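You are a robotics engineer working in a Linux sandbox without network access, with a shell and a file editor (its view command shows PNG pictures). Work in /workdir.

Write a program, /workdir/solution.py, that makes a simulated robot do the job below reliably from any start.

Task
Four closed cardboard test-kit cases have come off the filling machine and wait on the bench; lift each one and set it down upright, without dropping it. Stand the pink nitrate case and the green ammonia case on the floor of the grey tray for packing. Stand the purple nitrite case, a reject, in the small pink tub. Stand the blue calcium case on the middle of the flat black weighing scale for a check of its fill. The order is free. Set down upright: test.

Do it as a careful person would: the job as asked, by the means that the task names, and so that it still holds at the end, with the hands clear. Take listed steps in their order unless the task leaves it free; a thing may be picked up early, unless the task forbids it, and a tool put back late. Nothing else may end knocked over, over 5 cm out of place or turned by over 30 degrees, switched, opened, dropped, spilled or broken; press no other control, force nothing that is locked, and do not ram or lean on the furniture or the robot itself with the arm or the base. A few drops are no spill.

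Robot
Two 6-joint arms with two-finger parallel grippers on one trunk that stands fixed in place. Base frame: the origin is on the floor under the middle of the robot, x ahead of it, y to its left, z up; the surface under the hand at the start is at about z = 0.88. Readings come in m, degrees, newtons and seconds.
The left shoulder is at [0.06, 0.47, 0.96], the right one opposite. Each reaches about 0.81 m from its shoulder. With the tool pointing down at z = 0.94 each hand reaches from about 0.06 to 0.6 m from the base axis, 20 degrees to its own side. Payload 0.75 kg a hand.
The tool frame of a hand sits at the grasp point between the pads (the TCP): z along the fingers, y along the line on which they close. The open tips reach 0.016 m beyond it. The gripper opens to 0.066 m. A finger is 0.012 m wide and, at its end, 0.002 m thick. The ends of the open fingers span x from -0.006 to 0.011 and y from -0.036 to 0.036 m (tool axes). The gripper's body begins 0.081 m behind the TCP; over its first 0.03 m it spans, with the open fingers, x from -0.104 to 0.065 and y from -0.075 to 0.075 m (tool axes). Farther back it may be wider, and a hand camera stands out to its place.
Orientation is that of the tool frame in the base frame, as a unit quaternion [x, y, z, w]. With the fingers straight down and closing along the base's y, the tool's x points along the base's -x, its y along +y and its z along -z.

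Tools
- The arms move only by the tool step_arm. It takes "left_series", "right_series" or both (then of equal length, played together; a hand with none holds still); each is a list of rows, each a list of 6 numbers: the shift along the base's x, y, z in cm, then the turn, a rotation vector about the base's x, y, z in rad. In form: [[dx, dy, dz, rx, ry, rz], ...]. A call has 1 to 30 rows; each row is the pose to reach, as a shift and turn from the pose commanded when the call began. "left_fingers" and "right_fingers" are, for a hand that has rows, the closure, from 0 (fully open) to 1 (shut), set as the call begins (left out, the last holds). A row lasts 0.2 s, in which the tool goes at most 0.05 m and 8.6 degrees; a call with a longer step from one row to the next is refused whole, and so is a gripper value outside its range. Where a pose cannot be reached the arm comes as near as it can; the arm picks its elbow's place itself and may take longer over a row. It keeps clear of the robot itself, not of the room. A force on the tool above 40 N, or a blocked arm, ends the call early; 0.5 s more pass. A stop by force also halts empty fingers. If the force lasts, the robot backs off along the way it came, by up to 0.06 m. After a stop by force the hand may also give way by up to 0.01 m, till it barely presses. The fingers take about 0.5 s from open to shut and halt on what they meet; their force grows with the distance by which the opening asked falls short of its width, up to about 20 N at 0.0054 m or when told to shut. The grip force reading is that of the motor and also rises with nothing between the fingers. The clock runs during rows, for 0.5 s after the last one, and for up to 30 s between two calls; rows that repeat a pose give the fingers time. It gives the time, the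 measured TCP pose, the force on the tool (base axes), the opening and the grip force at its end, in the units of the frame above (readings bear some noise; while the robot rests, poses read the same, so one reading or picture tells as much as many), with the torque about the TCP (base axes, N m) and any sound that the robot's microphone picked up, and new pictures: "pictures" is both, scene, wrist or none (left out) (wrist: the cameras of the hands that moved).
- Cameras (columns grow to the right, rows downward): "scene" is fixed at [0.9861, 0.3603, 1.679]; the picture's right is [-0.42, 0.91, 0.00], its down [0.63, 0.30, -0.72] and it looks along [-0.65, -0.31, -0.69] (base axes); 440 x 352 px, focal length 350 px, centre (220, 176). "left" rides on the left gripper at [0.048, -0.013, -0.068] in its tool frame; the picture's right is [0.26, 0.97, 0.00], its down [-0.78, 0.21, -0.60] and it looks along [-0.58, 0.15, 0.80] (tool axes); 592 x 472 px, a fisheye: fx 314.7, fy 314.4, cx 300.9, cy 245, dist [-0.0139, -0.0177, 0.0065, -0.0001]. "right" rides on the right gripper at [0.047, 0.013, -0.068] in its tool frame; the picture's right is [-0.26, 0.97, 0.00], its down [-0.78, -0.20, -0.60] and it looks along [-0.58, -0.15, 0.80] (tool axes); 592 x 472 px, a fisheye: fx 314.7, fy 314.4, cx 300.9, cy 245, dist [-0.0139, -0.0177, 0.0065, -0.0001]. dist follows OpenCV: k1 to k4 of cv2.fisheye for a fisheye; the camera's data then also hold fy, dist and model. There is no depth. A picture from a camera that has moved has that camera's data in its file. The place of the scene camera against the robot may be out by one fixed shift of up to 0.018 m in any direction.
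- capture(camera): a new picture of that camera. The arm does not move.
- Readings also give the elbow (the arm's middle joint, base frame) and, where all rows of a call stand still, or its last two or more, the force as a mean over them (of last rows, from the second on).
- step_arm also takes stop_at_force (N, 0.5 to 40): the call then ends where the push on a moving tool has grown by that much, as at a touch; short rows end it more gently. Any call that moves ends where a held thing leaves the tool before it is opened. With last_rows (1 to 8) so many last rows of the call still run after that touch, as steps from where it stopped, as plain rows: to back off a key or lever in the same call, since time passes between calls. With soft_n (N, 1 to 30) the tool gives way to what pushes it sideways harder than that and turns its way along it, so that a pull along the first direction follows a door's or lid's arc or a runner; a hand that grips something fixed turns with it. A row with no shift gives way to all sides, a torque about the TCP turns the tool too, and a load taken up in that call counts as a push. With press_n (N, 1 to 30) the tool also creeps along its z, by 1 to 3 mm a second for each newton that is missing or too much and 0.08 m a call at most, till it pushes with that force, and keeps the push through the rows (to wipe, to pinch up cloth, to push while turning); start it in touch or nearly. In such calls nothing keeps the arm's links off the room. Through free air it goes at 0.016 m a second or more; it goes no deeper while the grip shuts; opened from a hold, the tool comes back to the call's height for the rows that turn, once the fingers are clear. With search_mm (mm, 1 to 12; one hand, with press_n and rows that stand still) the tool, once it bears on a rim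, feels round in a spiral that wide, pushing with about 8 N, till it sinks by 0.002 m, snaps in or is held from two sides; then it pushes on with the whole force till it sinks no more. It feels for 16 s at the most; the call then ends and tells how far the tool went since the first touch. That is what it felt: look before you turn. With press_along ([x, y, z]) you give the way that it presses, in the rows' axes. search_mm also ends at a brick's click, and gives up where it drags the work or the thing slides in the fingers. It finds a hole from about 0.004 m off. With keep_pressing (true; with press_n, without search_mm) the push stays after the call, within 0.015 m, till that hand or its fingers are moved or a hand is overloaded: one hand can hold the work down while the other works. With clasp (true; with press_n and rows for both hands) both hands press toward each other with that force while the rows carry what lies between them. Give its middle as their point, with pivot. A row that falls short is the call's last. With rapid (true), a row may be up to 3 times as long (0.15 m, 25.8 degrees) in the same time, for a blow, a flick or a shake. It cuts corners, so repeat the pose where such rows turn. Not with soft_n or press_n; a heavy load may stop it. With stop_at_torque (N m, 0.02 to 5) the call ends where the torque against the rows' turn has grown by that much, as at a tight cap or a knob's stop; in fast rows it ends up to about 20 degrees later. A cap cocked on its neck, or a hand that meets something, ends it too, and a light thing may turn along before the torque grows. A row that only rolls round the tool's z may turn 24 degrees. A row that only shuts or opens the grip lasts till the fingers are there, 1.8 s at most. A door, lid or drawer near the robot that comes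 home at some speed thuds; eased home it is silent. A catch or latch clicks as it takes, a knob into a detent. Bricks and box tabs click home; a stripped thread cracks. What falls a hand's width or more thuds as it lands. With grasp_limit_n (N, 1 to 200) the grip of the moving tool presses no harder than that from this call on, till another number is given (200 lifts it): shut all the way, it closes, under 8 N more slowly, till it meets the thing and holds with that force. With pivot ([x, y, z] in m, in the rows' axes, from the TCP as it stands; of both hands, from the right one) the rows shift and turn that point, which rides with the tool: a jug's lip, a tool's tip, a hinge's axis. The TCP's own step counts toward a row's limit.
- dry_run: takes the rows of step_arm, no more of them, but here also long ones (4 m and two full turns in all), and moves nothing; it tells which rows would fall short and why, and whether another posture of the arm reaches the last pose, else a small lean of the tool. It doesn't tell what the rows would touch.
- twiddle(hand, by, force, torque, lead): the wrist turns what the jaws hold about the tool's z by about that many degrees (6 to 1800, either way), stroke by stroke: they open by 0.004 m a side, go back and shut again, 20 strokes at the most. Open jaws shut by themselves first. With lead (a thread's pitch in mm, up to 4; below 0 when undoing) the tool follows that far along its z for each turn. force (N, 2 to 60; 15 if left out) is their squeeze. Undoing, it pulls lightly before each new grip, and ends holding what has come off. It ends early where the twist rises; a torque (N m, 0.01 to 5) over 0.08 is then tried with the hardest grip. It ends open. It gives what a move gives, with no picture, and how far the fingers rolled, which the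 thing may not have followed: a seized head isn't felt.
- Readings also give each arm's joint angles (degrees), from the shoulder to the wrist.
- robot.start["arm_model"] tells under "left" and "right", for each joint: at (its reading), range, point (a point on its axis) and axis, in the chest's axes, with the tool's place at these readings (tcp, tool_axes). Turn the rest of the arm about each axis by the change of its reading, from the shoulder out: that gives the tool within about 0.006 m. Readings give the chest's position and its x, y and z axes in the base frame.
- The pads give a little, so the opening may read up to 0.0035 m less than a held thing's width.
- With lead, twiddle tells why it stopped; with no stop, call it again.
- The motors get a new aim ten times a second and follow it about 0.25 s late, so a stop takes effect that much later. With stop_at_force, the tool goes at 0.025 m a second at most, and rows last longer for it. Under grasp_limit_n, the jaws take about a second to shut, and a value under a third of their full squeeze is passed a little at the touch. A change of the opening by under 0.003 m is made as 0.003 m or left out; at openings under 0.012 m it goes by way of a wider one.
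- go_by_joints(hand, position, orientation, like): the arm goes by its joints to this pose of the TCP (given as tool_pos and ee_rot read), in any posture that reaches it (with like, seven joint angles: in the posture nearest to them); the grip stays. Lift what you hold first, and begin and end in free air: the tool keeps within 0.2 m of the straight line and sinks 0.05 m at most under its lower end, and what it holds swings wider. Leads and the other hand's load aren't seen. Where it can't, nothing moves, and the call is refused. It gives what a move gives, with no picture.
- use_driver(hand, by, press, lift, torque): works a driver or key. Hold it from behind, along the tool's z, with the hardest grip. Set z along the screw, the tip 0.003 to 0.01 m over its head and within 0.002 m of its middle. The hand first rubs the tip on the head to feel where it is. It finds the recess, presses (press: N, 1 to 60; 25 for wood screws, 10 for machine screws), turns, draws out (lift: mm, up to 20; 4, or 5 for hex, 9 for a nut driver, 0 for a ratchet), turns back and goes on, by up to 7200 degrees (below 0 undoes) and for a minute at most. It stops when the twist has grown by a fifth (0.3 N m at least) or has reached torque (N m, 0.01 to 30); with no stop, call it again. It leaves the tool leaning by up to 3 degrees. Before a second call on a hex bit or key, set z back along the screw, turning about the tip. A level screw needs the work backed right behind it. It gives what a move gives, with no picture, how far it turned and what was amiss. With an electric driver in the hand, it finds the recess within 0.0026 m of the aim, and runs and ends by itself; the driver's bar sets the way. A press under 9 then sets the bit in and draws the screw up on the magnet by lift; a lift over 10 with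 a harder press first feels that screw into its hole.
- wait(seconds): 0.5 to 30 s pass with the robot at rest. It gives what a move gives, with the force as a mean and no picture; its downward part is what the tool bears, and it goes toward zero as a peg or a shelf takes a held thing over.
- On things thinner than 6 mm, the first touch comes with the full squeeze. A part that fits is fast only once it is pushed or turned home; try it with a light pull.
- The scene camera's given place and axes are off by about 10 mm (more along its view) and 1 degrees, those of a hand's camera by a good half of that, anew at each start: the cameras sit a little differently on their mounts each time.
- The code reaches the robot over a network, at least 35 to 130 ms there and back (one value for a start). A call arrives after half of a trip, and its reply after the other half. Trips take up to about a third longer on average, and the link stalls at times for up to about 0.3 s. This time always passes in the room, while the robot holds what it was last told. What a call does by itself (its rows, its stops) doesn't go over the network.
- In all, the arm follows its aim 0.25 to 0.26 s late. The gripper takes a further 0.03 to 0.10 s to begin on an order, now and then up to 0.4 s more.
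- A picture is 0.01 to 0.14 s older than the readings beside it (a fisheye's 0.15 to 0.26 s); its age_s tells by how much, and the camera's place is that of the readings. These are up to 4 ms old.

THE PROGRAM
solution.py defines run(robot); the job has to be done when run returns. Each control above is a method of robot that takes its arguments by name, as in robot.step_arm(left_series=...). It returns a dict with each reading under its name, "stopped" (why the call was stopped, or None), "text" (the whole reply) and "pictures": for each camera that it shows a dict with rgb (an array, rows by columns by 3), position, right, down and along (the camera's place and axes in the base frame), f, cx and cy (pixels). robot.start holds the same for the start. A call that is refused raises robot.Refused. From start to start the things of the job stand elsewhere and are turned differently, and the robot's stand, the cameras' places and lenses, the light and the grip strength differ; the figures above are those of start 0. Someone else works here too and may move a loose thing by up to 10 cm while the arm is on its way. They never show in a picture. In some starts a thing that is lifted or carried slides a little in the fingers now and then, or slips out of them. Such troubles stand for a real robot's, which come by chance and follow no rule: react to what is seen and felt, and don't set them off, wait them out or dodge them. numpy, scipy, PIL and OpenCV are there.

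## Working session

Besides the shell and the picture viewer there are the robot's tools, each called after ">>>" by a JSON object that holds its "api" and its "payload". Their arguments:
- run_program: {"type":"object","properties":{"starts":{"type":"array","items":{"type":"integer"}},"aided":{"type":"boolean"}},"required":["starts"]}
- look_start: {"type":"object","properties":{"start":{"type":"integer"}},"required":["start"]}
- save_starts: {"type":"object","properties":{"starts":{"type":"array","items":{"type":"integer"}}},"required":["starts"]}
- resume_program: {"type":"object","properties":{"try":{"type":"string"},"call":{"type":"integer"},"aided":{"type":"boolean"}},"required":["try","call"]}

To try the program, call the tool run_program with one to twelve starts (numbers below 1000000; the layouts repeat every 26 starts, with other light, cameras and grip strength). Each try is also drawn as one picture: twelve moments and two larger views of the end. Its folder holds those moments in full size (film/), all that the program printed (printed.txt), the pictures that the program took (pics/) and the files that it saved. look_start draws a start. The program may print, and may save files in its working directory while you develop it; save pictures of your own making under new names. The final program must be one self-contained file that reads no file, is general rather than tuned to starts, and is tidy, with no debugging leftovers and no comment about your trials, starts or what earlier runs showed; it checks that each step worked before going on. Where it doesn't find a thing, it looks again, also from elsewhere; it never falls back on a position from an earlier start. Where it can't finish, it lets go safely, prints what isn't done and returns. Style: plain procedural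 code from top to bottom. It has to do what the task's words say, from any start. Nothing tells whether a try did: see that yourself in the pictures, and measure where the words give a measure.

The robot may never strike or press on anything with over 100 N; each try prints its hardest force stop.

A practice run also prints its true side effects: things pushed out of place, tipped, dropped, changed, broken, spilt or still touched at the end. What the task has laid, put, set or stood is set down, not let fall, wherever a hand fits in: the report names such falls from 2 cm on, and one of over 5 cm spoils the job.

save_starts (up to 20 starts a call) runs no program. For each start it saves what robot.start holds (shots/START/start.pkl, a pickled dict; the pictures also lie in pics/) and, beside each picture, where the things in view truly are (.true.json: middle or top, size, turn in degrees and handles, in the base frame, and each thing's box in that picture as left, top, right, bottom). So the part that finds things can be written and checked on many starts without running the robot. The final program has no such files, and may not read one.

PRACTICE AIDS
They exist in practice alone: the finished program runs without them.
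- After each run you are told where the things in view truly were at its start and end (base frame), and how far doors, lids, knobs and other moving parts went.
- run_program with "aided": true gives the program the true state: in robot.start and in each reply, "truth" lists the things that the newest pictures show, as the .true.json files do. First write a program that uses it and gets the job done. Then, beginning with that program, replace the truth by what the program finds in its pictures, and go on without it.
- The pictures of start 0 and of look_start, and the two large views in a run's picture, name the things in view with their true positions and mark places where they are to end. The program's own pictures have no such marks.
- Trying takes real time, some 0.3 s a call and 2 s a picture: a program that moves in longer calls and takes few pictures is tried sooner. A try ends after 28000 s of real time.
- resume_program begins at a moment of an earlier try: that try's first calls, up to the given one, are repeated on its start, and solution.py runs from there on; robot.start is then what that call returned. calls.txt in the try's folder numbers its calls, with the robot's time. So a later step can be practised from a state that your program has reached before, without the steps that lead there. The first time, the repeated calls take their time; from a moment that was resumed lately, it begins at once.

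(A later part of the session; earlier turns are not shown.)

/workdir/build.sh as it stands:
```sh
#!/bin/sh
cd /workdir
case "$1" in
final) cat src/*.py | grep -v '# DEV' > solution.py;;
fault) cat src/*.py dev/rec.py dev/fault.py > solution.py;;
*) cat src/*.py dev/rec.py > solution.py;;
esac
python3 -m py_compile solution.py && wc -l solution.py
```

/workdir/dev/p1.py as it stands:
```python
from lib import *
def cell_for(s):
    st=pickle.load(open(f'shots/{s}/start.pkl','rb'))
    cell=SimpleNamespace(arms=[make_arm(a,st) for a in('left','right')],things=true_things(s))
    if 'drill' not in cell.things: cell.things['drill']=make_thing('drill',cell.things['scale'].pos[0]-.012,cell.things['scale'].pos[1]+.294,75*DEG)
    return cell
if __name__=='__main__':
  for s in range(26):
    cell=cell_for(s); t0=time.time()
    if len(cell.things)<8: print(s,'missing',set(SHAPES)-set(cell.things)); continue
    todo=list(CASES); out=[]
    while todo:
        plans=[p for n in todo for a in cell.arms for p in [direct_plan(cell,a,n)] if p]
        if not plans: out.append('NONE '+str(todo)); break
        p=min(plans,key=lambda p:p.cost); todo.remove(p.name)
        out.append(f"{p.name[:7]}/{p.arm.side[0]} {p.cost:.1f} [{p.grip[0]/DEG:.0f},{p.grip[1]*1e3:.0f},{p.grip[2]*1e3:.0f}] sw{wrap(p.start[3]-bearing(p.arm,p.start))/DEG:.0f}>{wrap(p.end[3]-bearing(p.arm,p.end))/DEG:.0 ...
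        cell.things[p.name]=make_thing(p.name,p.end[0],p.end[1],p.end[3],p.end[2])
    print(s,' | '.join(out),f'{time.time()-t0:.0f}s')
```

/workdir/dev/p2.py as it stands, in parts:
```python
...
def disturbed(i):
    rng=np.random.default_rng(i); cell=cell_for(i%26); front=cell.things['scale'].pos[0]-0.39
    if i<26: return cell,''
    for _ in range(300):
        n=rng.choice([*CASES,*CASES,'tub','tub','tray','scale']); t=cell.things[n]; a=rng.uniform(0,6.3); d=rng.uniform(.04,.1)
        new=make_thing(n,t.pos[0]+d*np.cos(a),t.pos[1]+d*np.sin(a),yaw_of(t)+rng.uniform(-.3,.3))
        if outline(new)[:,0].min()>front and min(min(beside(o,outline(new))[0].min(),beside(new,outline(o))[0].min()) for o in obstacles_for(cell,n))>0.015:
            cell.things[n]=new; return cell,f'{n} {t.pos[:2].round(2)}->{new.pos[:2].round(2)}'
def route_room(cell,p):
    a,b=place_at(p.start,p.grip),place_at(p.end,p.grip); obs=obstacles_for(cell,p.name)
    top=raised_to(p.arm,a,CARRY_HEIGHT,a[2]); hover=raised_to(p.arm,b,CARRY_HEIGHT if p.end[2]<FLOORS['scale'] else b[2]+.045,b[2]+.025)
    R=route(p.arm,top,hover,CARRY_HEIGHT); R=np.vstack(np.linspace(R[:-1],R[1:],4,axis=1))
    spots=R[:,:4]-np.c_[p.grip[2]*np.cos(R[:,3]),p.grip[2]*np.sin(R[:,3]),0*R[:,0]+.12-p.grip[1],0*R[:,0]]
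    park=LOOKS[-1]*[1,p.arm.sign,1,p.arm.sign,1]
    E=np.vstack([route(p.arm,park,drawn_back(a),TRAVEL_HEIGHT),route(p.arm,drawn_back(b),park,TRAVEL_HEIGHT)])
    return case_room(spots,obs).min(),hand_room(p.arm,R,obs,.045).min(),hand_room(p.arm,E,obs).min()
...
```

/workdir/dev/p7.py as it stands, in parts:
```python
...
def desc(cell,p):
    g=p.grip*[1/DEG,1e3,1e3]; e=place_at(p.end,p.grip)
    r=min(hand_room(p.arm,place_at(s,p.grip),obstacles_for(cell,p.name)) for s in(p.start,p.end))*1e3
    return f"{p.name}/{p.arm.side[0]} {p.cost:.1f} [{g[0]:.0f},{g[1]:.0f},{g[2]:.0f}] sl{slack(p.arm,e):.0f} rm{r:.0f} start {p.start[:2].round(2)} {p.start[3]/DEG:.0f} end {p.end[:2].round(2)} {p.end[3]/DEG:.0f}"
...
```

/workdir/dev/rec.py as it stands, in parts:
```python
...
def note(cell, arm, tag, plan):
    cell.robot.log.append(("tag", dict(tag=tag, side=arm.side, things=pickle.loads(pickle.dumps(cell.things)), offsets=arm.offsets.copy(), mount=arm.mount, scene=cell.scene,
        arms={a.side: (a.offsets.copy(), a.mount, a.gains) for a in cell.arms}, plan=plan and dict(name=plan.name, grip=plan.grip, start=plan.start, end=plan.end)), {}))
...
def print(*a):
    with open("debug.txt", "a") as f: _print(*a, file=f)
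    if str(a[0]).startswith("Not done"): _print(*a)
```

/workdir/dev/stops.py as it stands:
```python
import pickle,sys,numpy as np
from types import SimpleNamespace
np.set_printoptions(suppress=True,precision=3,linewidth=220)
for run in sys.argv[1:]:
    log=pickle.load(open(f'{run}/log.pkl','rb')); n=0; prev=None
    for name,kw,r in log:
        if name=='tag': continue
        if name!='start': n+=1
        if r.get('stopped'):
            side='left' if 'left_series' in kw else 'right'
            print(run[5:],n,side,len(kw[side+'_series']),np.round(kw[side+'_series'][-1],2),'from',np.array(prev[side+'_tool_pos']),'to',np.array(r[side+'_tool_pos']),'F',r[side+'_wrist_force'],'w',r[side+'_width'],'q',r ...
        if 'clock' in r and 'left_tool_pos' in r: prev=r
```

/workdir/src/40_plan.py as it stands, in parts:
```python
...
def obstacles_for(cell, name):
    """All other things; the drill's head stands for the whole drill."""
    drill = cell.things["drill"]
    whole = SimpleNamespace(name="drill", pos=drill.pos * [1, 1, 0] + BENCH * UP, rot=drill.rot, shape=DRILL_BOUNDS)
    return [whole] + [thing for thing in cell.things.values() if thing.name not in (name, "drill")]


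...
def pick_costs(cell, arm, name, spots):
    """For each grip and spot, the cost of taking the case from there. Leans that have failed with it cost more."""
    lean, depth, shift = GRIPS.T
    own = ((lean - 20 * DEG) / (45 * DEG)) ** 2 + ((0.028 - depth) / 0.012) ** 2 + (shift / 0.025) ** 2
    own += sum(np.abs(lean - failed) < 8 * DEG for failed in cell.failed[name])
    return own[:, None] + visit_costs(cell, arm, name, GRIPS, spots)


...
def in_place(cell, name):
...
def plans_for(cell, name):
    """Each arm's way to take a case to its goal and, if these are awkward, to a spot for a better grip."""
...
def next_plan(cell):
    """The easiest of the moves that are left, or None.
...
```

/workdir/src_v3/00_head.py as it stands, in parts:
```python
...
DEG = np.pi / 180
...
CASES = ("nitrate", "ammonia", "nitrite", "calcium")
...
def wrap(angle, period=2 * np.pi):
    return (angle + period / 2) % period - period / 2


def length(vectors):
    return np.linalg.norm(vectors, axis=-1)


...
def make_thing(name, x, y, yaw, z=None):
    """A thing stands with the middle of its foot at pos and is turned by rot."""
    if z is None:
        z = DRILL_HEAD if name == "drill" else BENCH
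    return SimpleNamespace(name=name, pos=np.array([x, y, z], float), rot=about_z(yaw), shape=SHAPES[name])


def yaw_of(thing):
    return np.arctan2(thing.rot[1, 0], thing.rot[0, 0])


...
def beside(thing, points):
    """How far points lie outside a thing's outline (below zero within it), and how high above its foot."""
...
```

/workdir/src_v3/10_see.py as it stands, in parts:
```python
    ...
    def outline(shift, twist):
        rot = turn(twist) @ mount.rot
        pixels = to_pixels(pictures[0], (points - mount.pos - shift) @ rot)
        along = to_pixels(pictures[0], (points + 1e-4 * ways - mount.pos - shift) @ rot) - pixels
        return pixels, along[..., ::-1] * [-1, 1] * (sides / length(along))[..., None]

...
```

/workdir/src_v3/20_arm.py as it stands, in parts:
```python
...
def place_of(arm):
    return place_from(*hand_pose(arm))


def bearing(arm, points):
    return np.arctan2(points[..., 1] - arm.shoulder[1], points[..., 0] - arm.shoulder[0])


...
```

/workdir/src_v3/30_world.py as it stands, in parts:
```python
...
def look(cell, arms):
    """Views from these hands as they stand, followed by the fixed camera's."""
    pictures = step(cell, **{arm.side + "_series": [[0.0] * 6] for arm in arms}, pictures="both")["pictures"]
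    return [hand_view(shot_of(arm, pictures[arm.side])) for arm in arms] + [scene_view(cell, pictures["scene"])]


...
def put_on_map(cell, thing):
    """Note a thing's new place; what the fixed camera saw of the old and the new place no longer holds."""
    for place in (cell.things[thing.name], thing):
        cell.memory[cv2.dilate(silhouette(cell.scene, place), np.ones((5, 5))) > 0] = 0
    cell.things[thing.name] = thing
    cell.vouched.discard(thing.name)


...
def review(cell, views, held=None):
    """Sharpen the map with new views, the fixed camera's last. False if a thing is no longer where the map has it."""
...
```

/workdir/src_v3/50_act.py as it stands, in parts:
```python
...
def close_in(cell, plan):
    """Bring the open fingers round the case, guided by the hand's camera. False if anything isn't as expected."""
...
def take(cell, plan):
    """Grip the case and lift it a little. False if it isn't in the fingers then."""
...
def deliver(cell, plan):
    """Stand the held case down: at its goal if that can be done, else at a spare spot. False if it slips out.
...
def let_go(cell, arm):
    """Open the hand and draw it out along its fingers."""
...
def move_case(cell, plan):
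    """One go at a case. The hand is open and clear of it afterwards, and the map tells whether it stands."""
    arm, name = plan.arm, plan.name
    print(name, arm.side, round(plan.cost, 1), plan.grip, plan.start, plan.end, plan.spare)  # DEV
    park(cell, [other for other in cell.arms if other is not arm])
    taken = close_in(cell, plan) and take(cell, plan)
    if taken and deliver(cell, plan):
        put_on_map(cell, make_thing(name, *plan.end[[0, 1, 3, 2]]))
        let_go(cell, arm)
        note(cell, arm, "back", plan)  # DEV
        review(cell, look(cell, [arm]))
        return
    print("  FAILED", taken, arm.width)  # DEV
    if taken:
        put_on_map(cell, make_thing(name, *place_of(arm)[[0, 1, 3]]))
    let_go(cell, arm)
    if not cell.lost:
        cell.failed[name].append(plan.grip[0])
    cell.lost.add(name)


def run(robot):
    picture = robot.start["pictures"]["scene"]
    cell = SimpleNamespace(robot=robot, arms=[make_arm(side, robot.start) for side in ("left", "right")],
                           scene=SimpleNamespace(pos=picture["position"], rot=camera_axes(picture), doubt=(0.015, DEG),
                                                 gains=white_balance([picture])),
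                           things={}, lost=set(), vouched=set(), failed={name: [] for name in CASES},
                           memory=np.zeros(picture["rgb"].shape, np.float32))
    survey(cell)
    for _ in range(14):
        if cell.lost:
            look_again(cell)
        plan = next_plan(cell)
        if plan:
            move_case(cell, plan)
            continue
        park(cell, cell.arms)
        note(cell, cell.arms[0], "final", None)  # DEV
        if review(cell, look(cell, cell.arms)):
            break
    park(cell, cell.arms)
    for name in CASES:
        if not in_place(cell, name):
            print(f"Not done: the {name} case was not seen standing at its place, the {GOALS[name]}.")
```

```bash
cd /workdir; python3 - <<'EOF'
p='src/50_act.py'; s=open(p).read()
old=s[s.index('    taken = close_in(cell, plan) and take(cell, plan)'):s.index('def run(robot):')]
new='''    taken = close_in(cell, plan) and take(cell, plan)
    stands = taken and deliver(cell, plan)
    if taken:
        put_on_map(cell, make_thing(name, *(plan.end[[0, 1, 3, 2]] if stands else place_of(arm)[[0, 1, 3]])))
    let_go(cell, arm)
    if not (cell.lost or stands and in_place(cell, name)):
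        cell.failed[name].append(plan.grip[0])
    if stands:
        note(cell, arm, "back", plan)  # DEV
        review(cell, look(cell, [arm]))
    else:
        print("  FAILED", taken, arm.width)  # DEV
        cell.lost.add(name)


'''
s=s.replace(old,new); open(p,'w').write(s)
p='src/40_plan.py'; s=open(p).read()
s=s.replace('''"""For each grip and spot, the cost of taking the case from there. Leans that have failed with it cost more."""''','''"""For each grip and spot, the cost of taking the case from there. Leans that haven't got it to its goal cost more."""''')
open(p,'w').write(s)
EOF
./build.sh; awk 'length>125' src/*.py | grep -v DEV; cat dev/g2.py | head -30
```

```text
1422 solution.py
from lib import *
import lib
from multiprocessing import Pool
cv2.setNumThreads(1)
S=pickle.load(open('tmp/grips.pkl','rb')); lib.print=lambda *a:None
def one(i):
    run,tag,name,g0,sh=S[i]; v=hand_view(sh); rng=np.random.default_rng(i); t0=time.time()
    out=[measure_grip(v,name,g0)]; dt=time.time()-t0
    for k in range(2): out.append(measure_grip(v,name,g0+rng.uniform(-1,1,3)*[10*DEG,0.012,0.008]))
    return [np.full(3,np.nan) if o is None else o for o in out],dt
R=Pool(2).map(one,range(len(S))); G=np.array([r[0] for r in R])*[1/DEG,1e3,1e3]; print('time',np.mean([r[1] for r in R]))
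bad=np.zeros(3,int)
for i,(run,tag,name,g0,sh) in enumerate(S):
    mates=[j for j,s in enumerate(S) if s[0]==run and s[2]==name]
    ref=np.nanmedian(G[mates].reshape(-1,3),0); e=G[i]-ref; b=~(np.abs(e).max(1)<3); bad+=b
    if b.any(): print(i,run[-8:],name,tag,(g0*[1/DEG,1e3,1e3]).round(),ref.round(),e.round().tolist())
print(bad,len(S))
```

>>> {"api": "run_program", "payload": {"starts": [264,251,252,259,263,255]}}

```text
start 264: the program ran to its end; ended at 309 s after 155 calls; force stops 0; side effects: none; picture: runs/026_start264/film.png
truly, at the start (base frame, m): nitrate test kit middle [0.292, -0.301, 0.94], turned 11.0 degrees; grey tray top [0.365, 0.05, 0.883], turned -1.0 degrees; ammonia test kit middle [0.276, 0.301, 0.94], turned -69.0 degrees; nitrite test kit middle [0.377, 0.473, 0.94], turned 144.0 degrees; pink tub top [0.442, 0.298, 0.883], turned 178.0 degrees; calcium test kit middle [0.488, -0.165, 0.94], turned -48.0 degrees; bench scale pan top [0.622, 0.05, 0.898], turned 90.0 degrees; grey tray middle [0.365, 0.05, 0.93], turned -1.0 degrees; pink tub middle [0.442, 0.298, 0.92], turned 178.0 degrees; drill driver direction switch middle [0.622, 0.338, 1.044], slid to -0.005 (shut -0.005, open 0.005); drill driver middle [0.628, 0.344, 1.02], turned -15.0 degrees; pencil middle [0.532, -0.12, 0.884], turned 97.0 degrees; drill driver trigger middle [0.634, 0.364, 1.033], slid to -0.0 (shut 0.0, open 0.008); assembly bench second drawer middle [0.445, 0.295, 0.768], slid to 0.0 (shut 0.0, open 0.34); drill driver chuck middle [0.652, 0.432, 1.08], turned to 0.0 degrees (shut 0.0, open 360.0); drill battery middle [0.633, 0.362, 0.905], turned -15.0 degrees
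truly, at the end (base frame, m): nitrate test kit middle [0.424, 0.054, 0.944], turned 69.0 degrees; grey tray top [0.365, 0.05, 0.883], turned -1.0 degrees; ammonia test kit middle [0.308, 0.051, 0.944], turned -91.0 degrees; nitrite test kit middle [0.446, 0.296, 0.944], turned 178.0 degrees; calcium test kit middle [0.621, 0.049, 0.958], turned 51.0 degrees; pink tub middle [0.444, 0.297, 0.92], turned 178.0 degrees; drill driver direction switch middle [0.622, 0.338, 1.044], slid to -0.005 (shut -0.005, open 0.005); drill driver middle [0.628, 0.344, 1.02], turned -15.0 degrees; drill driver trigger middle [0.634, 0.364, 1.033], slid to -0.0 (shut 0.0, open 0.008); drill driver chuck middle [0.652, 0.432, 1.08], turned to 0.0 degrees (shut 0.0, open 360.0); grey tray middle [0.365, 0.05, 0.93], turned -1.0 degrees
truly, parts that move: drill driver direction switch slides from -5 (shut) to 5 (open) mm: -5 at the start, -5 to -5 on the way, -5 at the end; drill driver trigger slides from 0 (shut) to 8 (open) mm: -0 at the start, -0 to -0 on the way, -0 at the end; assembly bench second drawer slides from 0 (shut) to 340 (open) mm: 0 at the start, 0 to 0 on the way, 0 at the end; drill driver chuck turns from 0 (shut) to 360 (open) degrees: 0 at the start, 0 to 0 on the way, 0 at the end; assembly bench third drawer slides from 0 (shut) to 340 (open) mm: 0 at the start, 0 to 0 on the way, 0 at the end; bench scale tare button slides from 0 (shut) to 2 (open) mm: -0 at the start, -0 to -0 on the way, -0 at the end; assembly bench first drawer slides from 0 (shut) to 340 (open) mm: 0 at the start, 0 to 0 on the way, 0 at the end; drill driver battery release button slides from 0 (shut) to 4 (open) mm: -0 at the start, -0 to -0 on the way, -0 at the end

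start 251: the program ran to its end; ended at 324 s after 163 calls; force stops 0; side effects: none; picture: runs/026_start251/film.png
truly, at the start (base frame, m): nitrate test kit middle [0.369, -0.401, 0.94], turned -55.0 degrees; grey tray top [0.444, -0.087, 0.883], turned -86.0 degrees; ammonia test kit middle [0.352, 0.179, 0.94], turned -64.0 degrees; nitrite test kit middle [0.351, 0.421, 0.94], turned 165.0 degrees; pink tub top [0.516, 0.249, 0.883], turned -104.0 degrees; calcium test kit middle [0.509, -0.301, 0.94], turned -18.0 degrees; bench scale pan top [0.672, -0.05, 0.898], turned 90.0 degrees; grey tray middle [0.444, -0.087, 0.93], turned -86.0 degrees; pink tub middle [0.516, 0.249, 0.92], turned -104.0 degrees; pencil middle [0.58, -0.22, 0.884], turned 95.0 degrees; assembly bench second drawer middle [0.495, 0.195, 0.768], slid to 0.0 (shut 0.0, open 0.34); drill driver direction switch middle [0.671, 0.238, 1.044], slid to -0.005 (shut -0.005, open 0.005); drill driver middle [0.678, 0.244, 1.02], turned -15.0 degrees; assembly bench third drawer middle [0.495, -0.295, 0.768], slid to 0.0 (shut 0.0, open 0.34); drill driver trigger middle [0.684, 0.265, 1.033], slid to -0.0 (shut 0.0, open 0.008)
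truly, at the end (base frame, m): nitrate test kit middle [0.447, -0.143, 0.944], turned 5.0 degrees; grey tray top [0.444, -0.087, 0.883], turned -86.0 degrees; ammonia test kit middle [0.421, -0.035, 0.944], turned -66.0 degrees; nitrite test kit middle [0.519, 0.246, 0.944], turned 86.0 degrees; pink tub top [0.517, 0.248, 0.883], turned -104.0 degrees; calcium test kit middle [0.669, -0.047, 0.958], turned 39.0 degrees; bench scale pan top [0.672, -0.05, 0.898], turned 90.0 degrees; pink tub middle [0.517, 0.248, 0.92], turned -104.0 degrees
truly, parts that move: assembly bench second drawer slides from 0 (shut) to 340 (open) mm: 0 at the start, 0 to 0 on the way, 0 at the end; drill driver direction switch slides from -5 (shut) to 5 (open) mm: -5 at the start, -5 to -5 on the way, -5 at the end; assembly bench third drawer slides from 0 (shut) to 340 (open) mm: 0 at the start, 0 to 0 on the way, 0 at the end; drill driver trigger slides from 0 (shut) to 8 (open) mm: -0 at the start, -0 to -0 on the way, -0 at the end; drill driver chuck turns from 0 (shut) to 360 (open) degrees: 0 at the start, 0 to 0 on the way, 0 at the end; assembly bench fourth drawer slides from 0 (shut) to 340 (open) mm: 0 at the start, 0 to 0 on the way, 0 at the end; spare ball valve handle turns from 0 (shut) to 90 (open) degrees: 0 at the start, 0 to 0 on the way, 0 at the end; bench scale tare button slides from 0 (shut) to 2 (open) mm: -0 at the start, -0 to -0 on the way, -0 at the end

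start 252: the program ran to its end; ended at 309 s after 163 calls; force stops 1, the hardest at 40 N; side effects: none; picture: runs/026_start252/film.png
truly, at the start (base frame, m): nitrate test kit middle [0.318, -0.296, 0.94], turned -131.0 degrees; grey tray top [0.359, -0.004, 0.883], turned -89.0 degrees; ammonia test kit middle [0.298, 0.206, 0.94], turned 133.0 degrees; nitrite test kit middle [0.319, 0.406, 0.94], turned 98.0 degrees; pink tub top [0.463, 0.276, 0.883], turned -175.0 degrees; calcium test kit middle [0.455, -0.343, 0.94], turned 15.0 degrees; bench scale pan top [0.622, 0.0, 0.898], turned 90.0 degrees; grey tray middle [0.359, -0.004, 0.93], turned -89.0 degrees; pink tub middle [0.463, 0.276, 0.92], turned -175.0 degrees; pencil middle [0.53, -0.17, 0.884], turned 95.0 degrees; assembly bench second drawer middle [0.445, 0.245, 0.768], slid to 0.0 (shut 0.0, open 0.34); drill driver direction switch middle [0.622, 0.288, 1.044], slid to -0.005 (shut -0.005, open 0.005); assembly bench third drawer middle [0.445, -0.245, 0.768], slid to 0.0 (shut 0.0, open 0.34); drill driver middle [0.628, 0.294, 1.02], turned -15.0 degrees; drill driver trigger middle [0.634, 0.314, 1.033], slid to -0.0 (shut 0.0, open 0.008); bench scale middle [0.64, 0.0, 0.889], turned 90.0 degrees
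truly, at the end (base frame, m): nitrate test kit middle [0.361, -0.062, 0.944], turned -179.0 degrees; grey tray top [0.359, -0.004, 0.883], turned -89.0 degrees; ammonia test kit middle [0.36, 0.056, 0.944], turned -180.0 degrees; nitrite test kit middle [0.468, 0.275, 0.944], turned -175.0 degrees; calcium test kit middle [0.622, 0.002, 0.958], turned 40.0 degrees; pink tub middle [0.465, 0.276, 0.92], turned -175.0 degrees; drill driver direction switch middle [0.622, 0.288, 1.044], slid to -0.005 (shut -0.005, open 0.005); drill driver chuck middle [0.652, 0.382, 1.08], turned to 0.0 degrees (shut 0.0, open 360.0); drill driver middle [0.628, 0.294, 1.02], turned -15.0 degrees; drill driver trigger middle [0.634, 0.314, 1.033], slid to -0.0 (shut 0.0, open 0.008)
truly, parts that move: assembly bench second drawer slides from 0 (shut) to 340 (open) mm: 0 at the start, 0 to 0 on the way, 0 at the end; drill driver direction switch slides from -5 (shut) to 5 (open) mm: -5 at the start, -5 to -5 on the way, -5 at the end; assembly bench third drawer slides from 0 (shut) to 340 (open) mm: 0 at the start, 0 to 0 on the way, 0 at the end; drill driver trigger slides from 0 (shut) to 8 (open) mm: -0 at the start, -0 to -0 on the way, -0 at the end; drill driver chuck turns from 0 (shut) to 360 (open) degrees: 0 at the start, 0 to 0 on the way, 0 at the end; bench scale tare button slides from 0 (shut) to 2 (open) mm: -0 at the start, -0 to -0 on the way, -0 at the end; spare ball valve handle turns from 0 (shut) to 90 (open) degrees: 0 at the start, 0 to 0 on the way, 0 at the end; moisture meter power switch turns from -7 (shut) to 7 (open) degrees: -7 at the start, -7 to -7 on the way, -7 at the end

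start 259: the program ran to its end; ended at 305 s after 157 calls; force stops 0; side effects: none; picture: runs/026_start259/film.png
truly, at the start (base frame, m): nitrate test kit middle [0.327, -0.358, 0.94], turned -150.0 degrees; grey tray top [0.37, -0.009, 0.883], turned 105.0 degrees; ammonia test kit middle [0.309, 0.234, 0.94], turned 89.0 degrees; nitrite test kit middle [0.293, 0.434, 0.94], turned -52.0 degrees; pink tub top [0.458, 0.339, 0.883], turned 3.0 degrees; calcium test kit middle [0.508, -0.355, 0.94], turned -165.0 degrees; bench scale pan top [0.622, 0.0, 0.898], turned 90.0 degrees; grey tray middle [0.37, -0.009, 0.93], turned 105.0 degrees; pencil middle [0.53, -0.17, 0.884], turned 95.0 degrees; pink tub middle [0.458, 0.339, 0.92], turned 3.0 degrees; assembly bench second drawer middle [0.445, 0.245, 0.768], slid to 0.0 (shut 0.0, open 0.34); drill driver direction switch middle [0.622, 0.288, 1.044], slid to -0.005 (shut -0.005, open 0.005); assembly bench third drawer middle [0.445, -0.245, 0.768], slid to 0.0 (shut 0.0, open 0.34); drill driver middle [0.628, 0.294, 1.02], turned -15.0 degrees; bench scale middle [0.64, 0.0, 0.889], turned 90.0 degrees; drill driver trigger middle [0.634, 0.314, 1.033], slid to -0.0 (shut 0.0, open 0.008)
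truly, at the end (base frame, m): nitrate test kit middle [0.385, -0.065, 0.944], turned -165.0 degrees; ammonia test kit middle [0.355, 0.049, 0.944], turned -176.0 degrees; nitrite test kit middle [0.462, 0.339, 0.944], turned 3.0 degrees; pink tub top [0.461, 0.338, 0.883], turned 3.0 degrees; calcium test kit middle [0.619, 0.006, 0.958], turned -140.0 degrees; bench scale pan top [0.622, 0.0, 0.898], turned 90.0 degrees; pink tub middle [0.461, 0.338, 0.92], turned 3.0 degrees; drill driver direction switch middle [0.622, 0.288, 1.044], slid to -0.005 (shut -0.005, open 0.005); drill driver middle [0.628, 0.294, 1.02], turned -15.0 degrees; drill driver chuck middle [0.652, 0.382, 1.08], turned to 0.0 degrees (shut 0.0, open 360.0); drill driver trigger middle [0.634, 0.314, 1.033], slid to -0.0 (shut 0.0, open 0.008)
truly, parts that move: assembly bench second drawer slides from 0 (shut) to 340 (open) mm: 0 at the start, 0 to 0 on the way, 0 at the end; drill driver direction switch slides from -5 (shut) to 5 (open) mm: -5 at the start, -5 to -5 on the way, -5 at the end; assembly bench third drawer slides from 0 (shut) to 340 (open) mm: 0 at the start, 0 to 0 on the way, 0 at the end; drill driver trigger slides from 0 (shut) to 8 (open) mm: -0 at the start, -0 to -0 on the way, -0 at the end; drill driver chuck turns from 0 (shut) to 360 (open) degrees: 0 at the start, 0 to 0 on the way, 0 at the end; drill driver battery release button slides from 0 (shut) to 4 (open) mm: -0 at the start, -0 to -0 on the way, -0 at the end; assembly bench fourth drawer slides from 0 (shut) to 340 (open) mm: 0 at the start, 0 to 0 on the way, 0 at the end; spare ball valve handle turns from 0 (shut) to 90 (open) degrees: 0 at the start, 0 to 0 on the way, 0 at the end

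start 263: the program ran to its end; ended at 333 s after 172 calls; force stops 0; side effects: none; picture: runs/026_start263/film.png
truly, at the start (base frame, m): nitrate test kit middle [0.389, -0.31, 0.94], turned 75.0 degrees; grey tray top [0.375, -0.065, 0.883], turned 97.0 degrees; ammonia test kit middle [0.29, 0.151, 0.94], turned 147.0 degrees; nitrite test kit middle [0.366, 0.371, 0.94], turned -131.0 degrees; pink tub top [0.49, 0.204, 0.883], turned -86.0 degrees; calcium test kit middle [0.506, -0.383, 0.94], turned 5.0 degrees; bench scale pan top [0.622, -0.05, 0.898], turned 90.0 degrees; grey tray middle [0.375, -0.065, 0.93], turned 97.0 degrees; pink tub middle [0.49, 0.204, 0.92], turned -86.0 degrees; pencil middle [0.53, -0.22, 0.884], turned 95.0 degrees; drill driver direction switch middle [0.622, 0.238, 1.044], slid to -0.005 (shut -0.005, open 0.005); assembly bench second drawer middle [0.445, 0.195, 0.768], slid to 0.0 (shut 0.0, open 0.34); drill driver middle [0.628, 0.244, 1.02], turned -15.0 degrees; drill driver trigger middle [0.634, 0.264, 1.033], slid to -0.0 (shut 0.0, open 0.008); assembly bench third drawer middle [0.445, -0.295, 0.768], slid to 0.0 (shut 0.0, open 0.34); bench scale middle [0.64, -0.05, 0.889], turned 90.0 degrees
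truly, at the end (base frame, m): nitrate test kit middle [0.384, -0.12, 0.944], turned 6.0 degrees; ammonia test kit middle [0.367, -0.007, 0.944], turned 97.0 degrees; nitrite test kit middle [0.493, 0.203, 0.944], turned 105.0 degrees; pink tub top [0.492, 0.202, 0.883], turned -86.0 degrees; calcium test kit middle [0.629, -0.047, 0.958], turned 40.0 degrees; bench scale pan top [0.622, -0.05, 0.898], turned 90.0 degrees; pink tub middle [0.492, 0.202, 0.92], turned -86.0 degrees; drill driver chuck middle [0.652, 0.332, 1.08], turned to 0.0 degrees (shut 0.0, open 360.0); drill driver direction switch middle [0.622, 0.238, 1.044], slid to -0.005 (shut -0.005, open 0.005); drill driver trigger middle [0.634, 0.264, 1.033], slid to -0.0 (shut 0.0, open 0.008); drill driver middle [0.628, 0.244, 1.02], turned -15.0 degrees; grey tray middle [0.376, -0.065, 0.93], turned 97.0 degrees
truly, parts that move: drill driver direction switch slides from -5 (shut) to 5 (open) mm: -5 at the start, -5 to -5 on the way, -5 at the end; assembly bench second drawer slides from 0 (shut) to 340 (open) mm: 0 at the start, 0 to 0 on the way, 0 at the end; drill driver trigger slides from 0 (shut) to 8 (open) mm: -0 at the start, -0 to -0 on the way, -0 at the end; assembly bench third drawer slides from 0 (shut) to 340 (open) mm: 0 at the start, 0 to 0 on the way, 0 at the end; drill driver chuck turns from 0 (shut) to 360 (open) degrees: 0 at the start, 0 to 0 on the way, 0 at the end; drill driver battery release button slides from 0 (shut) to 4 (open) mm: -0 at the start, -0 to -0 on the way, -0 at the end; spare ball valve handle turns from 0 (shut) to 90 (open) degrees: 0 at the start, 0 to 0 on the way, 0 at the end; hot glue gun trigger slides from 0 (shut) to 12 (open) mm: -0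 at the start, -0 to -0 on the way, -0 at the end

start 255: the program ran to its end; ended at 252 s after 135 calls; force stops 2, the hardest at 40 N; side effects: none; picture: runs/026_start255/film.png
truly, at the start (base frame, m): nitrate test kit middle [0.361, -0.262, 0.94], turned 99.0 degrees; grey tray top [0.381, 0.033, 0.883], turned 85.0 degrees; ammonia test kit middle [0.287, 0.293, 0.94], turned -28.0 degrees; nitrite test kit middle [0.286, 0.382, 0.94], turned 170.0 degrees; pink tub top [0.425, 0.337, 0.883], turned -95.0 degrees; calcium test kit middle [0.494, -0.305, 0.94], turned 164.0 degrees; bench scale pan top [0.622, 0.05, 0.898], turned 90.0 degrees; grey tray middle [0.381, 0.033, 0.93], turned 85.0 degrees; pink tub middle [0.425, 0.337, 0.92], turned -95.0 degrees; pencil middle [0.53, -0.12, 0.884], turned 95.0 degrees; drill driver direction switch middle [0.622, 0.338, 1.044], slid to -0.005 (shut -0.005, open 0.005); drill driver middle [0.628, 0.344, 1.02], turned -15.0 degrees; assembly bench third drawer middle [0.445, -0.195, 0.768], slid to 0.0 (shut 0.0, open 0.34); drill driver trigger middle [0.634, 0.364, 1.033], slid to -0.0 (shut 0.0, open 0.008); assembly bench second drawer middle [0.445, 0.295, 0.768], slid to 0.0 (shut 0.0, open 0.34); bench scale middle [0.64, 0.05, 0.889], turned 90.0 degrees
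truly, at the end (base frame, m): nitrate test kit middle [0.377, -0.025, 0.944], turned -165.0 degrees; ammonia test kit middle [0.388, 0.095, 0.944], turned -6.0 degrees; nitrite test kit middle [0.426, 0.338, 0.944], turned 86.0 degrees; pink tub top [0.426, 0.336, 0.883], turned -95.0 degrees; calcium test kit middle [0.624, 0.053, 0.958], turned -131.0 degrees; pink tub middle [0.426, 0.336, 0.92], turned -95.0 degrees; drill driver direction switch middle [0.622, 0.338, 1.044], slid to -0.005 (shut -0.005, open 0.005); drill driver middle [0.628, 0.344, 1.02], turned -15.0 degrees; drill driver trigger middle [0.634, 0.364, 1.033], slid to -0.0 (shut 0.0, open 0.008); drill driver chuck middle [0.652, 0.432, 1.08], turned to 0.0 degrees (shut 0.0, open 360.0)
truly, parts that move: drill driver direction switch slides from -5 (shut) to 5 (open) mm: -5 at the start, -5 to -5 on the way, -5 at the end; assembly bench third drawer slides from 0 (shut) to 340 (open) mm: 0 at the start, 0 to 0 on the way, 0 at the end; drill driver trigger slides from 0 (shut) to 8 (open) mm: -0 at the start, -0 to -0 on the way, -0 at the end; assembly bench second drawer slides from 0 (shut) to 340 (open) mm: 0 at the start, 0 to 0 on the way, 0 at the end; drill driver chuck turns from 0 (shut) to 360 (open) degrees: 0 at the start, 0 to 0 on the way, 0 at the end; bench scale tare button slides from 0 (shut) to 2 (open) mm: -0 at the start, -0 to -0 on the way, -0 at the end; spare ball valve handle turns from 0 (shut) to 90 (open) degrees: 0 at the start, 0 to 0 on the way, 0 at the end; assembly bench fourth drawer slides from 0 (shut) to 340 (open) mm: 0 at the start, 0 to 0 on the way, 0 at the end
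```

```bash
cd /workdir; python3 dev/sum.py runs/026_*; python3 dev/stops.py runs/026_*; grep -v "down gap\|found" runs/026_start263/debug.txt | head -120
```

```text
start251 nitrate/r0.4 nitrite/l0.9 ammonia/l1.4 calcium/r3.4 calcium/r1.5 gaps [3, 2, 3, 0, 4] low [14, 20, 16, 17, 22]
       weak ammonia 30 56.0 None
start252 nitrate/r0.5 calcium/r2.5 calcium/r1.0 ammonia/l0.6 nitrite/l0.6 gaps [3, 0, 2, 2, 1] low [16, 24, 21, 25, 25]
start255 nitrate/r0.7 calcium/r2.0 ammonia/l1.8 nitrite/l0.7 gaps [1, 1, 3, 1] low [19, 21, 17, 21]
       cut stopped in row 5 (right hand): the force on the tool passed its limit at 40 N (the readings are from after
start259 nitrate/r0.4 calcium/r2.5 calcium/r1.0 ammonia/l0.6 nitrite/l0.6 gaps [1, -1, 1, 3, 1] low [25, 18, 1, 22, 24]
       weak nitrate 58 99.0 None
       weak tray 33 61.0 None
start263 calcium/r2.5 calcium/r0.7 nitrate/r0.4 ammonia/l0.8 nitrite/l1.0 gaps [2, 1, 0, -3, 2] low [15, 12, 16, 19, 13]
       grip ammonia plan [25. 28.  0.] [[24.0, 28.0, 0.0], [25.0, 28.0, 0.0], [24.0, 23.0, 0.0]]
start264 ammonia/l0.5 nitrite/l0.6 nitrate/r1.6 calcium/r4.8 calcium/r2.3 gaps [2, 2, 1, 0, 0] low [16, 21, 13, 17, 6]
       weak ammonia 48 84.0 None
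026_start252 92 right 4 [ 0.    0.   -1.71  0.    0.    0.  ] from [ 0.622 -0.002  1.023] to [ 0.622 -0.002  1.01 ] F [-17.8, -14.6, -6.7] w 0.0443 q [51.6, 32.8] stopped in row 3 (
026_start255 64 right 3 [-0.11 -0.23  0.76  0.   -0.01  0.  ] from [0.604 0.041 1.025] to [0.604 0.04  1.012] F [16.4, 14.8, 4.7] w 0.0444 q [54.5, 29.5] stopped in row 3 (
026_start255 72 right 17 [-4.2  -4.96  6.5  -0.   -0.    0.  ] from [0.603 0.039 0.99 ] to [0.599 0.036 0.984] F [-27.0, -22.1, -3.6] w 0.066 q [51.7, 39.6] stopped in row 5 (
calcium right 2.5 [0.262 0.028 0.   ] [ 0.515 -0.385  0.88   0.056] [ 0.515 -0.385  0.88   1.222] True
  close in 0.93 159
  close in 0.88 171
  closed 0.0442
   grip [14.1 28.8  0.5] 0 0.86 149.0
   spot True 0.2 [ 0.515 -0.385  0.88   1.222]
   grip [14.1 29.   0.6] 1 0.85 149.0
   spot True 0.1 [ 0.515 -0.385  0.88   1.222]
   eased gap 15.3 f 2.6
   grip [14.1 29.2  0.6] 1 0.85 149.0
   eased gap 1.8 f 14.0
calcium right 0.7 [0.873 0.028 0.   ] [ 0.516 -0.384  0.88   1.211] [ 0.629 -0.045  0.898  0.709] False
  close in 1.0 117
  close in 0.98 135
  closed 0.0442
   grip [50.2 30.1  1. ] 0 1.0 43.0
   spot False 0.2 [ 0.629 -0.044  0.898  0.703]
   grip [50.9 29.7  0.9] 7 1.0 43.0
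   spot False 0.2 [ 0.629 -0.045  0.898  0.701]
   eased gap 12.2 f 5.0
   grip [51.2 29.5  0.9] 6 1.0 43.0
   eased gap 1.0 f 6.7
nitrate right 0.4 [0.349 0.028 0.   ] [ 0.395 -0.31   0.88   1.317] [ 0.385 -0.122  0.883  6.422] False
  close in 0.91 157
  close in 0.9 164
  closed 0.0442
   grip [19.9 28.3  1.2] 5 0.84 127.0
   spot False 0.4 [ 0.386 -0.122  0.883  6.418]
   grip [20.4 28.8  1.3] 3 0.88 124.0
   spot False 0.4 [ 0.385 -0.122  0.883  6.405]
   eased gap 16.5 f 2.3
   grip [19.9 28.7  1.5] 1 0.88 126.0
   eased gap -0.2 f 18.2
ammonia left 0.8 [0.436 0.028 0.   ] [0.291 0.151 0.88  5.701] [ 0.369 -0.005  0.883  4.84 ] False
  close in 0.95 152
  close in 0.96 155
  closed 0.0442
   grip [24.4 28.2  0.1] 3 0.84 116.0
   spot False 0.6 [ 0.37  -0.003  0.883  4.843]
   grip [24.6 27.8  0.1] 3 0.78 119.0
   spot False 0.6 [ 0.37  -0.003  0.883  4.85 ]
   eased gap 19.1 f 3.7
   grip [24.2 22.8  0.3] 6 0.7 119.0
   eased gap -3.2 f 8.5
nitrite left 1.0 [0.611 0.028 0.   ] [0.368 0.376 0.88  0.891] [0.494 0.209 0.883 4.96 ] False
  close in 0.95 137
  close in 0.94 148
  closed 0.0442
   grip [35.  29.5  1. ] 1 0.8 99.0
   spot False 0.8 [0.494 0.209 0.883 4.977]
   grip [34.8 29.5  1. ] 3 0.69 100.0
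   spot False 0.9 [0.493 0.208 0.883 4.965]
   eased gap 13.0 f 3.8
   grip [34.6 29.5  1. ] 4 0.83 100.0
   eased gap 2.2 f 9.0
```

View /workdir/runs/026_start263/film.png

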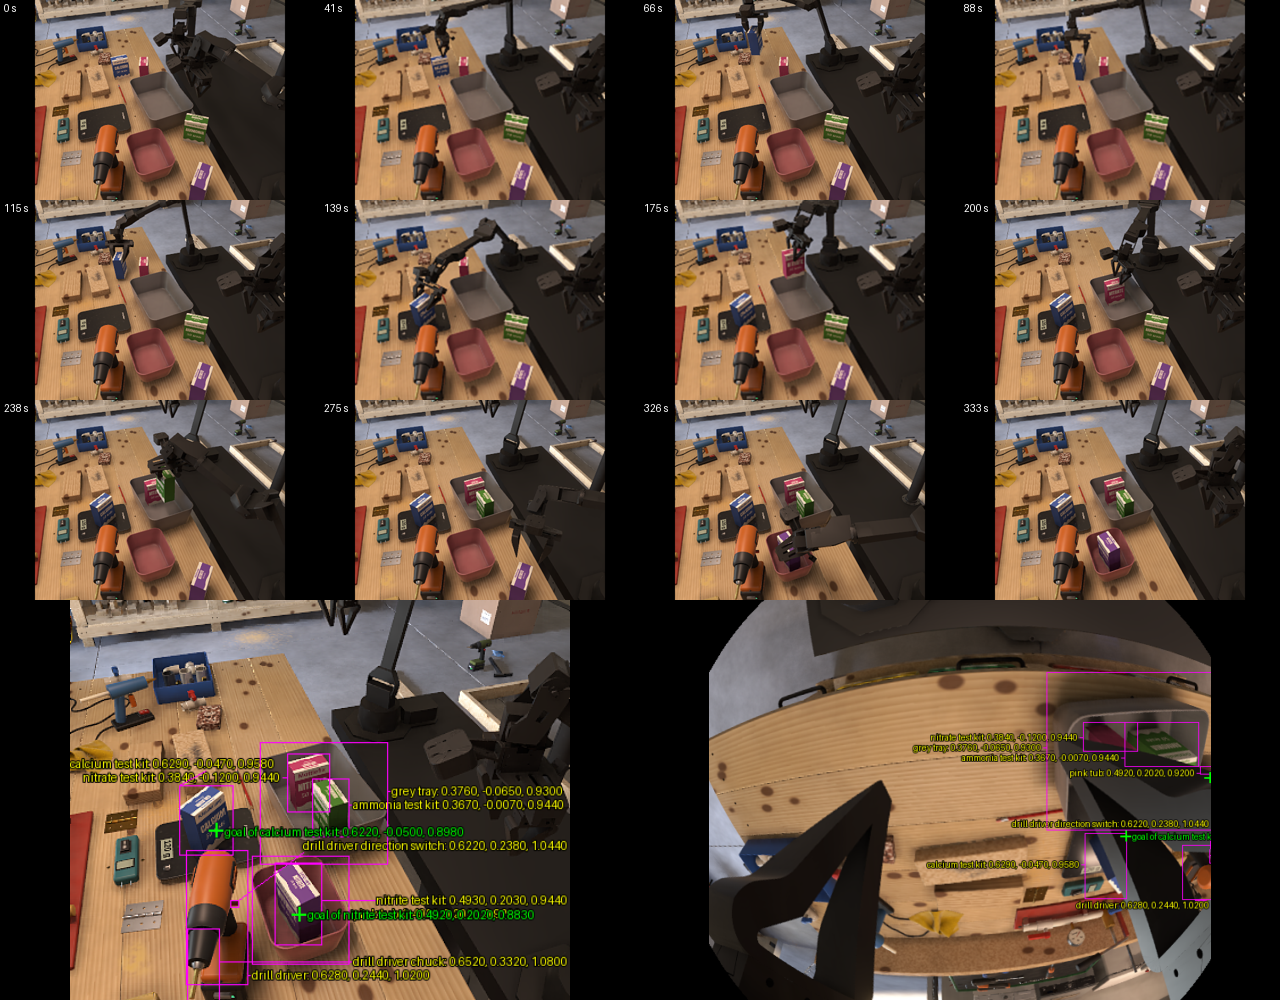

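```bash
cd /workdir; cat dev/p4.py; timeout 550 python3 dev/p4.py 26 90
```

```text
from p2 import *
import lib; lib.print=lambda *a:None
def one(i):
    cell,what=disturbed(i); out=[]; flag=False; cell.lost=set(); cell.failed={n:[] for n in CASES}; cell.homes=[cell.things[n].pos for n in CASES]
    rng=np.random.default_rng(i+999)
    for n in CASES:
        t=cell.things[n]
        for _ in range(30):
            new=make_thing(n,*(t.pos[:2]+rng.uniform(-.02,.02,2)),rng.uniform(0,np.pi))
            if min(min(beside(o,outline(new))[0].min(),beside(new,outline(o))[0].min()) for o in obstacles_for(cell,n))>0.02: cell.things[n]=new; break
    for _ in range(8):
        p=next_plan(cell)
        if not p: break
        r=np.array(route_room(cell,p))*1e3
        if r.min()<15 or p.cost>15: flag=True; out.append(f"{p.name}/{p.arm.side[0]} {p.cost:.1f} room {r.round()}"+(' SPARE' if p.spare else ''))
        cell.things[p.name]=make_thing(p.name,p.end[0],p.end[1],p.end[3],p.end[2])
    left=[(n,cell.things[n].pos[:2].round(2).tolist(),round(yaw_of(cell.things[n])/DEG)) for n in CASES if not in_place(cell,n)]
    return f'{i} {what} '+' | '.join(out)+f' {left}' if flag or left else None
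if __name__=='__main__':
    R=Pool(2).map(one,range(int(sys.argv[1]),int(sys.argv[2])),1); print('\n'.join(r for r in R if r))
34 scale [ 0.69 -0.05]->[ 0.78 -0.05]  [('calcium', [0.52, -0.42], 7)]
66 nitrite [0.39 0.38]->[0.37 0.42] nitrate/r 1.6 room [ 6. 85. 61.] []
82 nitrate [ 0.29 -0.3 ]->[ 0.34 -0.31]  [('calcium', [0.51, -0.16], 127)]
```

```bash
cd /workdir; cat > dev/p8.py <<'EOF'
from p7 import *
i=int(sys.argv[1])
cell,what=disturbed(i); cell.lost=set(); cell.failed={n:[] for n in CASES}; cell.homes=[cell.things[n].pos for n in CASES]
rng=np.random.default_rng(i+999)
for n in CASES:
    t=cell.things[n]
    for _ in range(30):
        new=make_thing(n,*(t.pos[:2]+rng.uniform(-.02,.02,2)),rng.uniform(0,np.pi))
        if min(min(beside(o,outline(new))[0].min(),beside(new,outline(o))[0].min()) for o in obstacles_for(cell,n))>0.02: cell.things[n]=new; break
print(' '.join(f"{n}:{t.pos[:2].round(3)}/{yaw_of(t)/DEG:.0f}" for n,t in cell.things.items()))
for _ in range(8):
    print('   calcium options',[desc(cell,p) for p in plans_for(cell,'calcium') if p.cost<1e5])
    p=next_plan(cell)
    if not p: break
    print(desc(cell,p),p.spare, route_room(cell,p))
    cell.things[p.name]=make_thing(p.name,p.end[0],p.end[1],p.end[3],p.end[2])
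EOF
python3 dev/p8.py 82;  python3 dev/p8.py 66
```

```text
nitrate:[ 0.337 -0.297]/60 ammonia:[0.265 0.318]/38 nitrite:[0.384 0.459]/171 calcium:[ 0.505 -0.161]/127 scale:[0.64 0.05]/180 tray:[0.365 0.05 ]/-1 tub:[0.442 0.298]/178 drill:[0.628 0.344]/75
   calcium options ['calcium/l 1073.3 [65,28,-22] sl75 rm-12 start [ 0.51 -0.16] 307 end [0.62 0.05] 300', 'calcium/l 1075.6 [65,28,-22] sl147 rm-12 start [ 0.51 -0.16] 307 end [0.42 0.05] -1']
ammonia/l 0.4 [20,28,0] sl127 rm41 start [0.27 0.32] 38 end [0.31 0.05] 269 False (np.float64(0.0579999999999998), np.float64(0.14107029344587071), np.float64(0.07215484112246073))
   calcium options ['calcium/l 1073.3 [65,28,-22] sl75 rm-12 start [ 0.51 -0.16] 307 end [0.62 0.05] 300', 'calcium/l 1075.1 [65,28,-22] sl407 rm-12 start [ 0.51 -0.16] 307 end [0.28 0.3 ] 0']
nitrite/l 0.7 [20,28,0] sl190 rm30 start [0.38 0.46] 351 end [0.44 0.3 ] 358 False (np.float64(0.0779999999999998), np.float64(0.11870380301244055), np.float64(0.07791970987913495))
   calcium options ['calcium/l 1073.3 [65,28,-22] sl75 rm-12 start [ 0.51 -0.16] 307 end [0.62 0.05] 300', 'calcium/l 1074.9 [65,28,-22] sl373 rm-12 start [ 0.51 -0.16] 307 end [0.38 0.47] 320']
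nitrate/r 1.6 [40,20,0] sl64 rm20 start [ 0.34 -0.3 ] 60 end [0.42 0.05] 69 False (np.float64(0.036933254530444645), np.float64(0.12065321360383816), np.float64(0.058970222895439746))
   calcium options ['calcium/l 1073.3 [65,28,-22] sl75 rm-12 start [ 0.51 -0.16] 307 end [0.62 0.05] 300', 'calcium/l 1074.9 [65,28,-22] sl373 rm-12 start [ 0.51 -0.16] 307 end [0.38 0.47] 320']
nitrate:[ 0.439 -0.332]/152 ammonia:[0.296 0.243]/45 nitrite:[0.386 0.41 ]/98 calcium:[ 0.457 -0.215]/92 scale:[0.64 0.  ]/180 tray:[ 0.357 -0.018]/179 tub:[0.463 0.213]/-172 drill:[0.628 0.294]/75
   calcium options ['calcium/r 3.7 [15,28,0] sl127 rm24 start [ 0.46 -0.22] 92 end [ 0.44 -0.22] 340']
ammonia/l 0.5 [20,28,0] sl78 rm41 start [0.3  0.24] 45 end [ 0.3  -0.02] 269 False (np.float64(0.0579999999999998), np.float64(0.1385459363610758), np.float64(0.07215484112246077))
   calcium options ['calcium/r 3.7 [15,28,0] sl127 rm24 start [ 0.46 -0.22] 92 end [ 0.44 -0.22] 340']
nitrite/l 0.6 [20,28,0] sl127 rm30 start [0.39 0.41] 278 end [0.46 0.21] 8 False (np.float64(0.059402824124450956), np.float64(0.09706666386213543), np.float64(0.07791970987913495))
   calcium options ['calcium/r 3.7 [15,28,0] sl127 rm24 start [ 0.46 -0.22] 92 end [ 0.44 -0.22] 340']
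nitrate/r 1.6 [25,28,0] sl69 rm29 start [ 0.44 -0.33] 152 end [ 0.42 -0.02] 429 False (np.float64(0.006413626604225157), np.float64(0.08512596403114428), np.float64(0.060554134465335495))
   calcium options ['calcium/r 1.2 [55,28,0] sl17 rm29 start [ 0.46 -0.22] 92 end [0.62 0.  ] 410']
calcium/r 1.2 [55,28,0] sl17 rm29 start [ 0.46 -0.22] 92 end [0.62 0.  ] 410 False (np.float64(0.03433333333333334), np.float64(0.05136345223244593), np.float64(0.06806697874474958))
   calcium options ['calcium/r 1.6 [55,28,0] sl17 rm29 start [0.62 0.  ] 50 end [0.62 0.  ] 410']
```

```bash
cd /workdir; cat > dev/p9.py <<'EOF'
from p2 import *
import lib; lib.print=lambda *a:None
def moved(i,n):
    rng=np.random.default_rng(i); cell=cell_for(i%26); front=cell.things['scale'].pos[0]-0.39
    cell.homes=[cell.things[k].pos for k in CASES]
    for _ in range(300):
        t=cell.things[n]; a=rng.uniform(0,6.3); d=rng.uniform(.04,.1)
        new=make_thing(n,t.pos[0]+d*np.cos(a),t.pos[1]+d*np.sin(a),yaw_of(t)+rng.uniform(-.3,.3))
        if outline(new)[:,0].min()>front and min(min(beside(o,outline(new))[0].min(),beside(new,outline(o))[0].min()) for o in obstacles_for(cell,n))>0.015:
            cell.things[n]=new; return cell,f'{n} {t.pos[:2].round(2)}->{new.pos[:2].round(2)}'
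    return cell,'none'
def one(i):
    cell,what=moved(i,sys.argv[1]); out=[]; flag=False; cell.lost=set(); cell.failed={n:[] for n in CASES}
    for _ in range(8):
        p=next_plan(cell)
        if not p: break
        r=np.array(route_room(cell,p))*1e3
        if r.min()<10 or p.cost>15: flag=True; out.append(f"{p.name}/{p.arm.side[0]} {p.cost:.1f} room {r.round()}"+(' SPARE' if p.spare else ''))
        cell.things[p.name]=make_thing(p.name,p.end[0],p.end[1],p.end[3],p.end[2])
    left=[(n,cell.things[n].pos[:2].round(2).tolist(),round(yaw_of(cell.things[n])/DEG), 'dist',round(length(cell.things[n].pos[:2]-[.06,-.47]),3),'off',round(wrap(yaw_of(cell.things[n])-bearing(cell.arms[1],cell.things[n].pos),np.pi)/DEG)) for n in CASES if not in_place(cell,n)]
    return f'{i} {what} '+' | '.join(out)+f' {left}' if flag or left else None
if __name__=='__main__':
    R=Pool(2).map(one,range(int(sys.argv[2]),int(sys.argv[3])),1); print('\n'.join(r for r in R if r))
EOF
time timeout 570 python3 dev/p9.py calcium 26 130
```

```text
62 calcium [ 0.44 -0.2 ]->[ 0.38 -0.26] calcium/r 1.6 room [-1. 48. 57.] []
82 calcium [ 0.49 -0.16]->[ 0.58 -0.16]  [('calcium', [0.58, -0.16], -58, 'dist', np.float64(0.602), 'off', -88)]
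89 calcium [ 0.51 -0.32]->[ 0.58 -0.31] calcium/r 20.3 room [45. 67. 67.] []
108 calcium [ 0.49 -0.16]->[ 0.54 -0.23]  [('calcium', [0.54, -0.23], -61, 'dist', np.float64(0.536), 'off', -88)]
real	3m14.409s
user	6m2.031s
sys	0m18.129s
```

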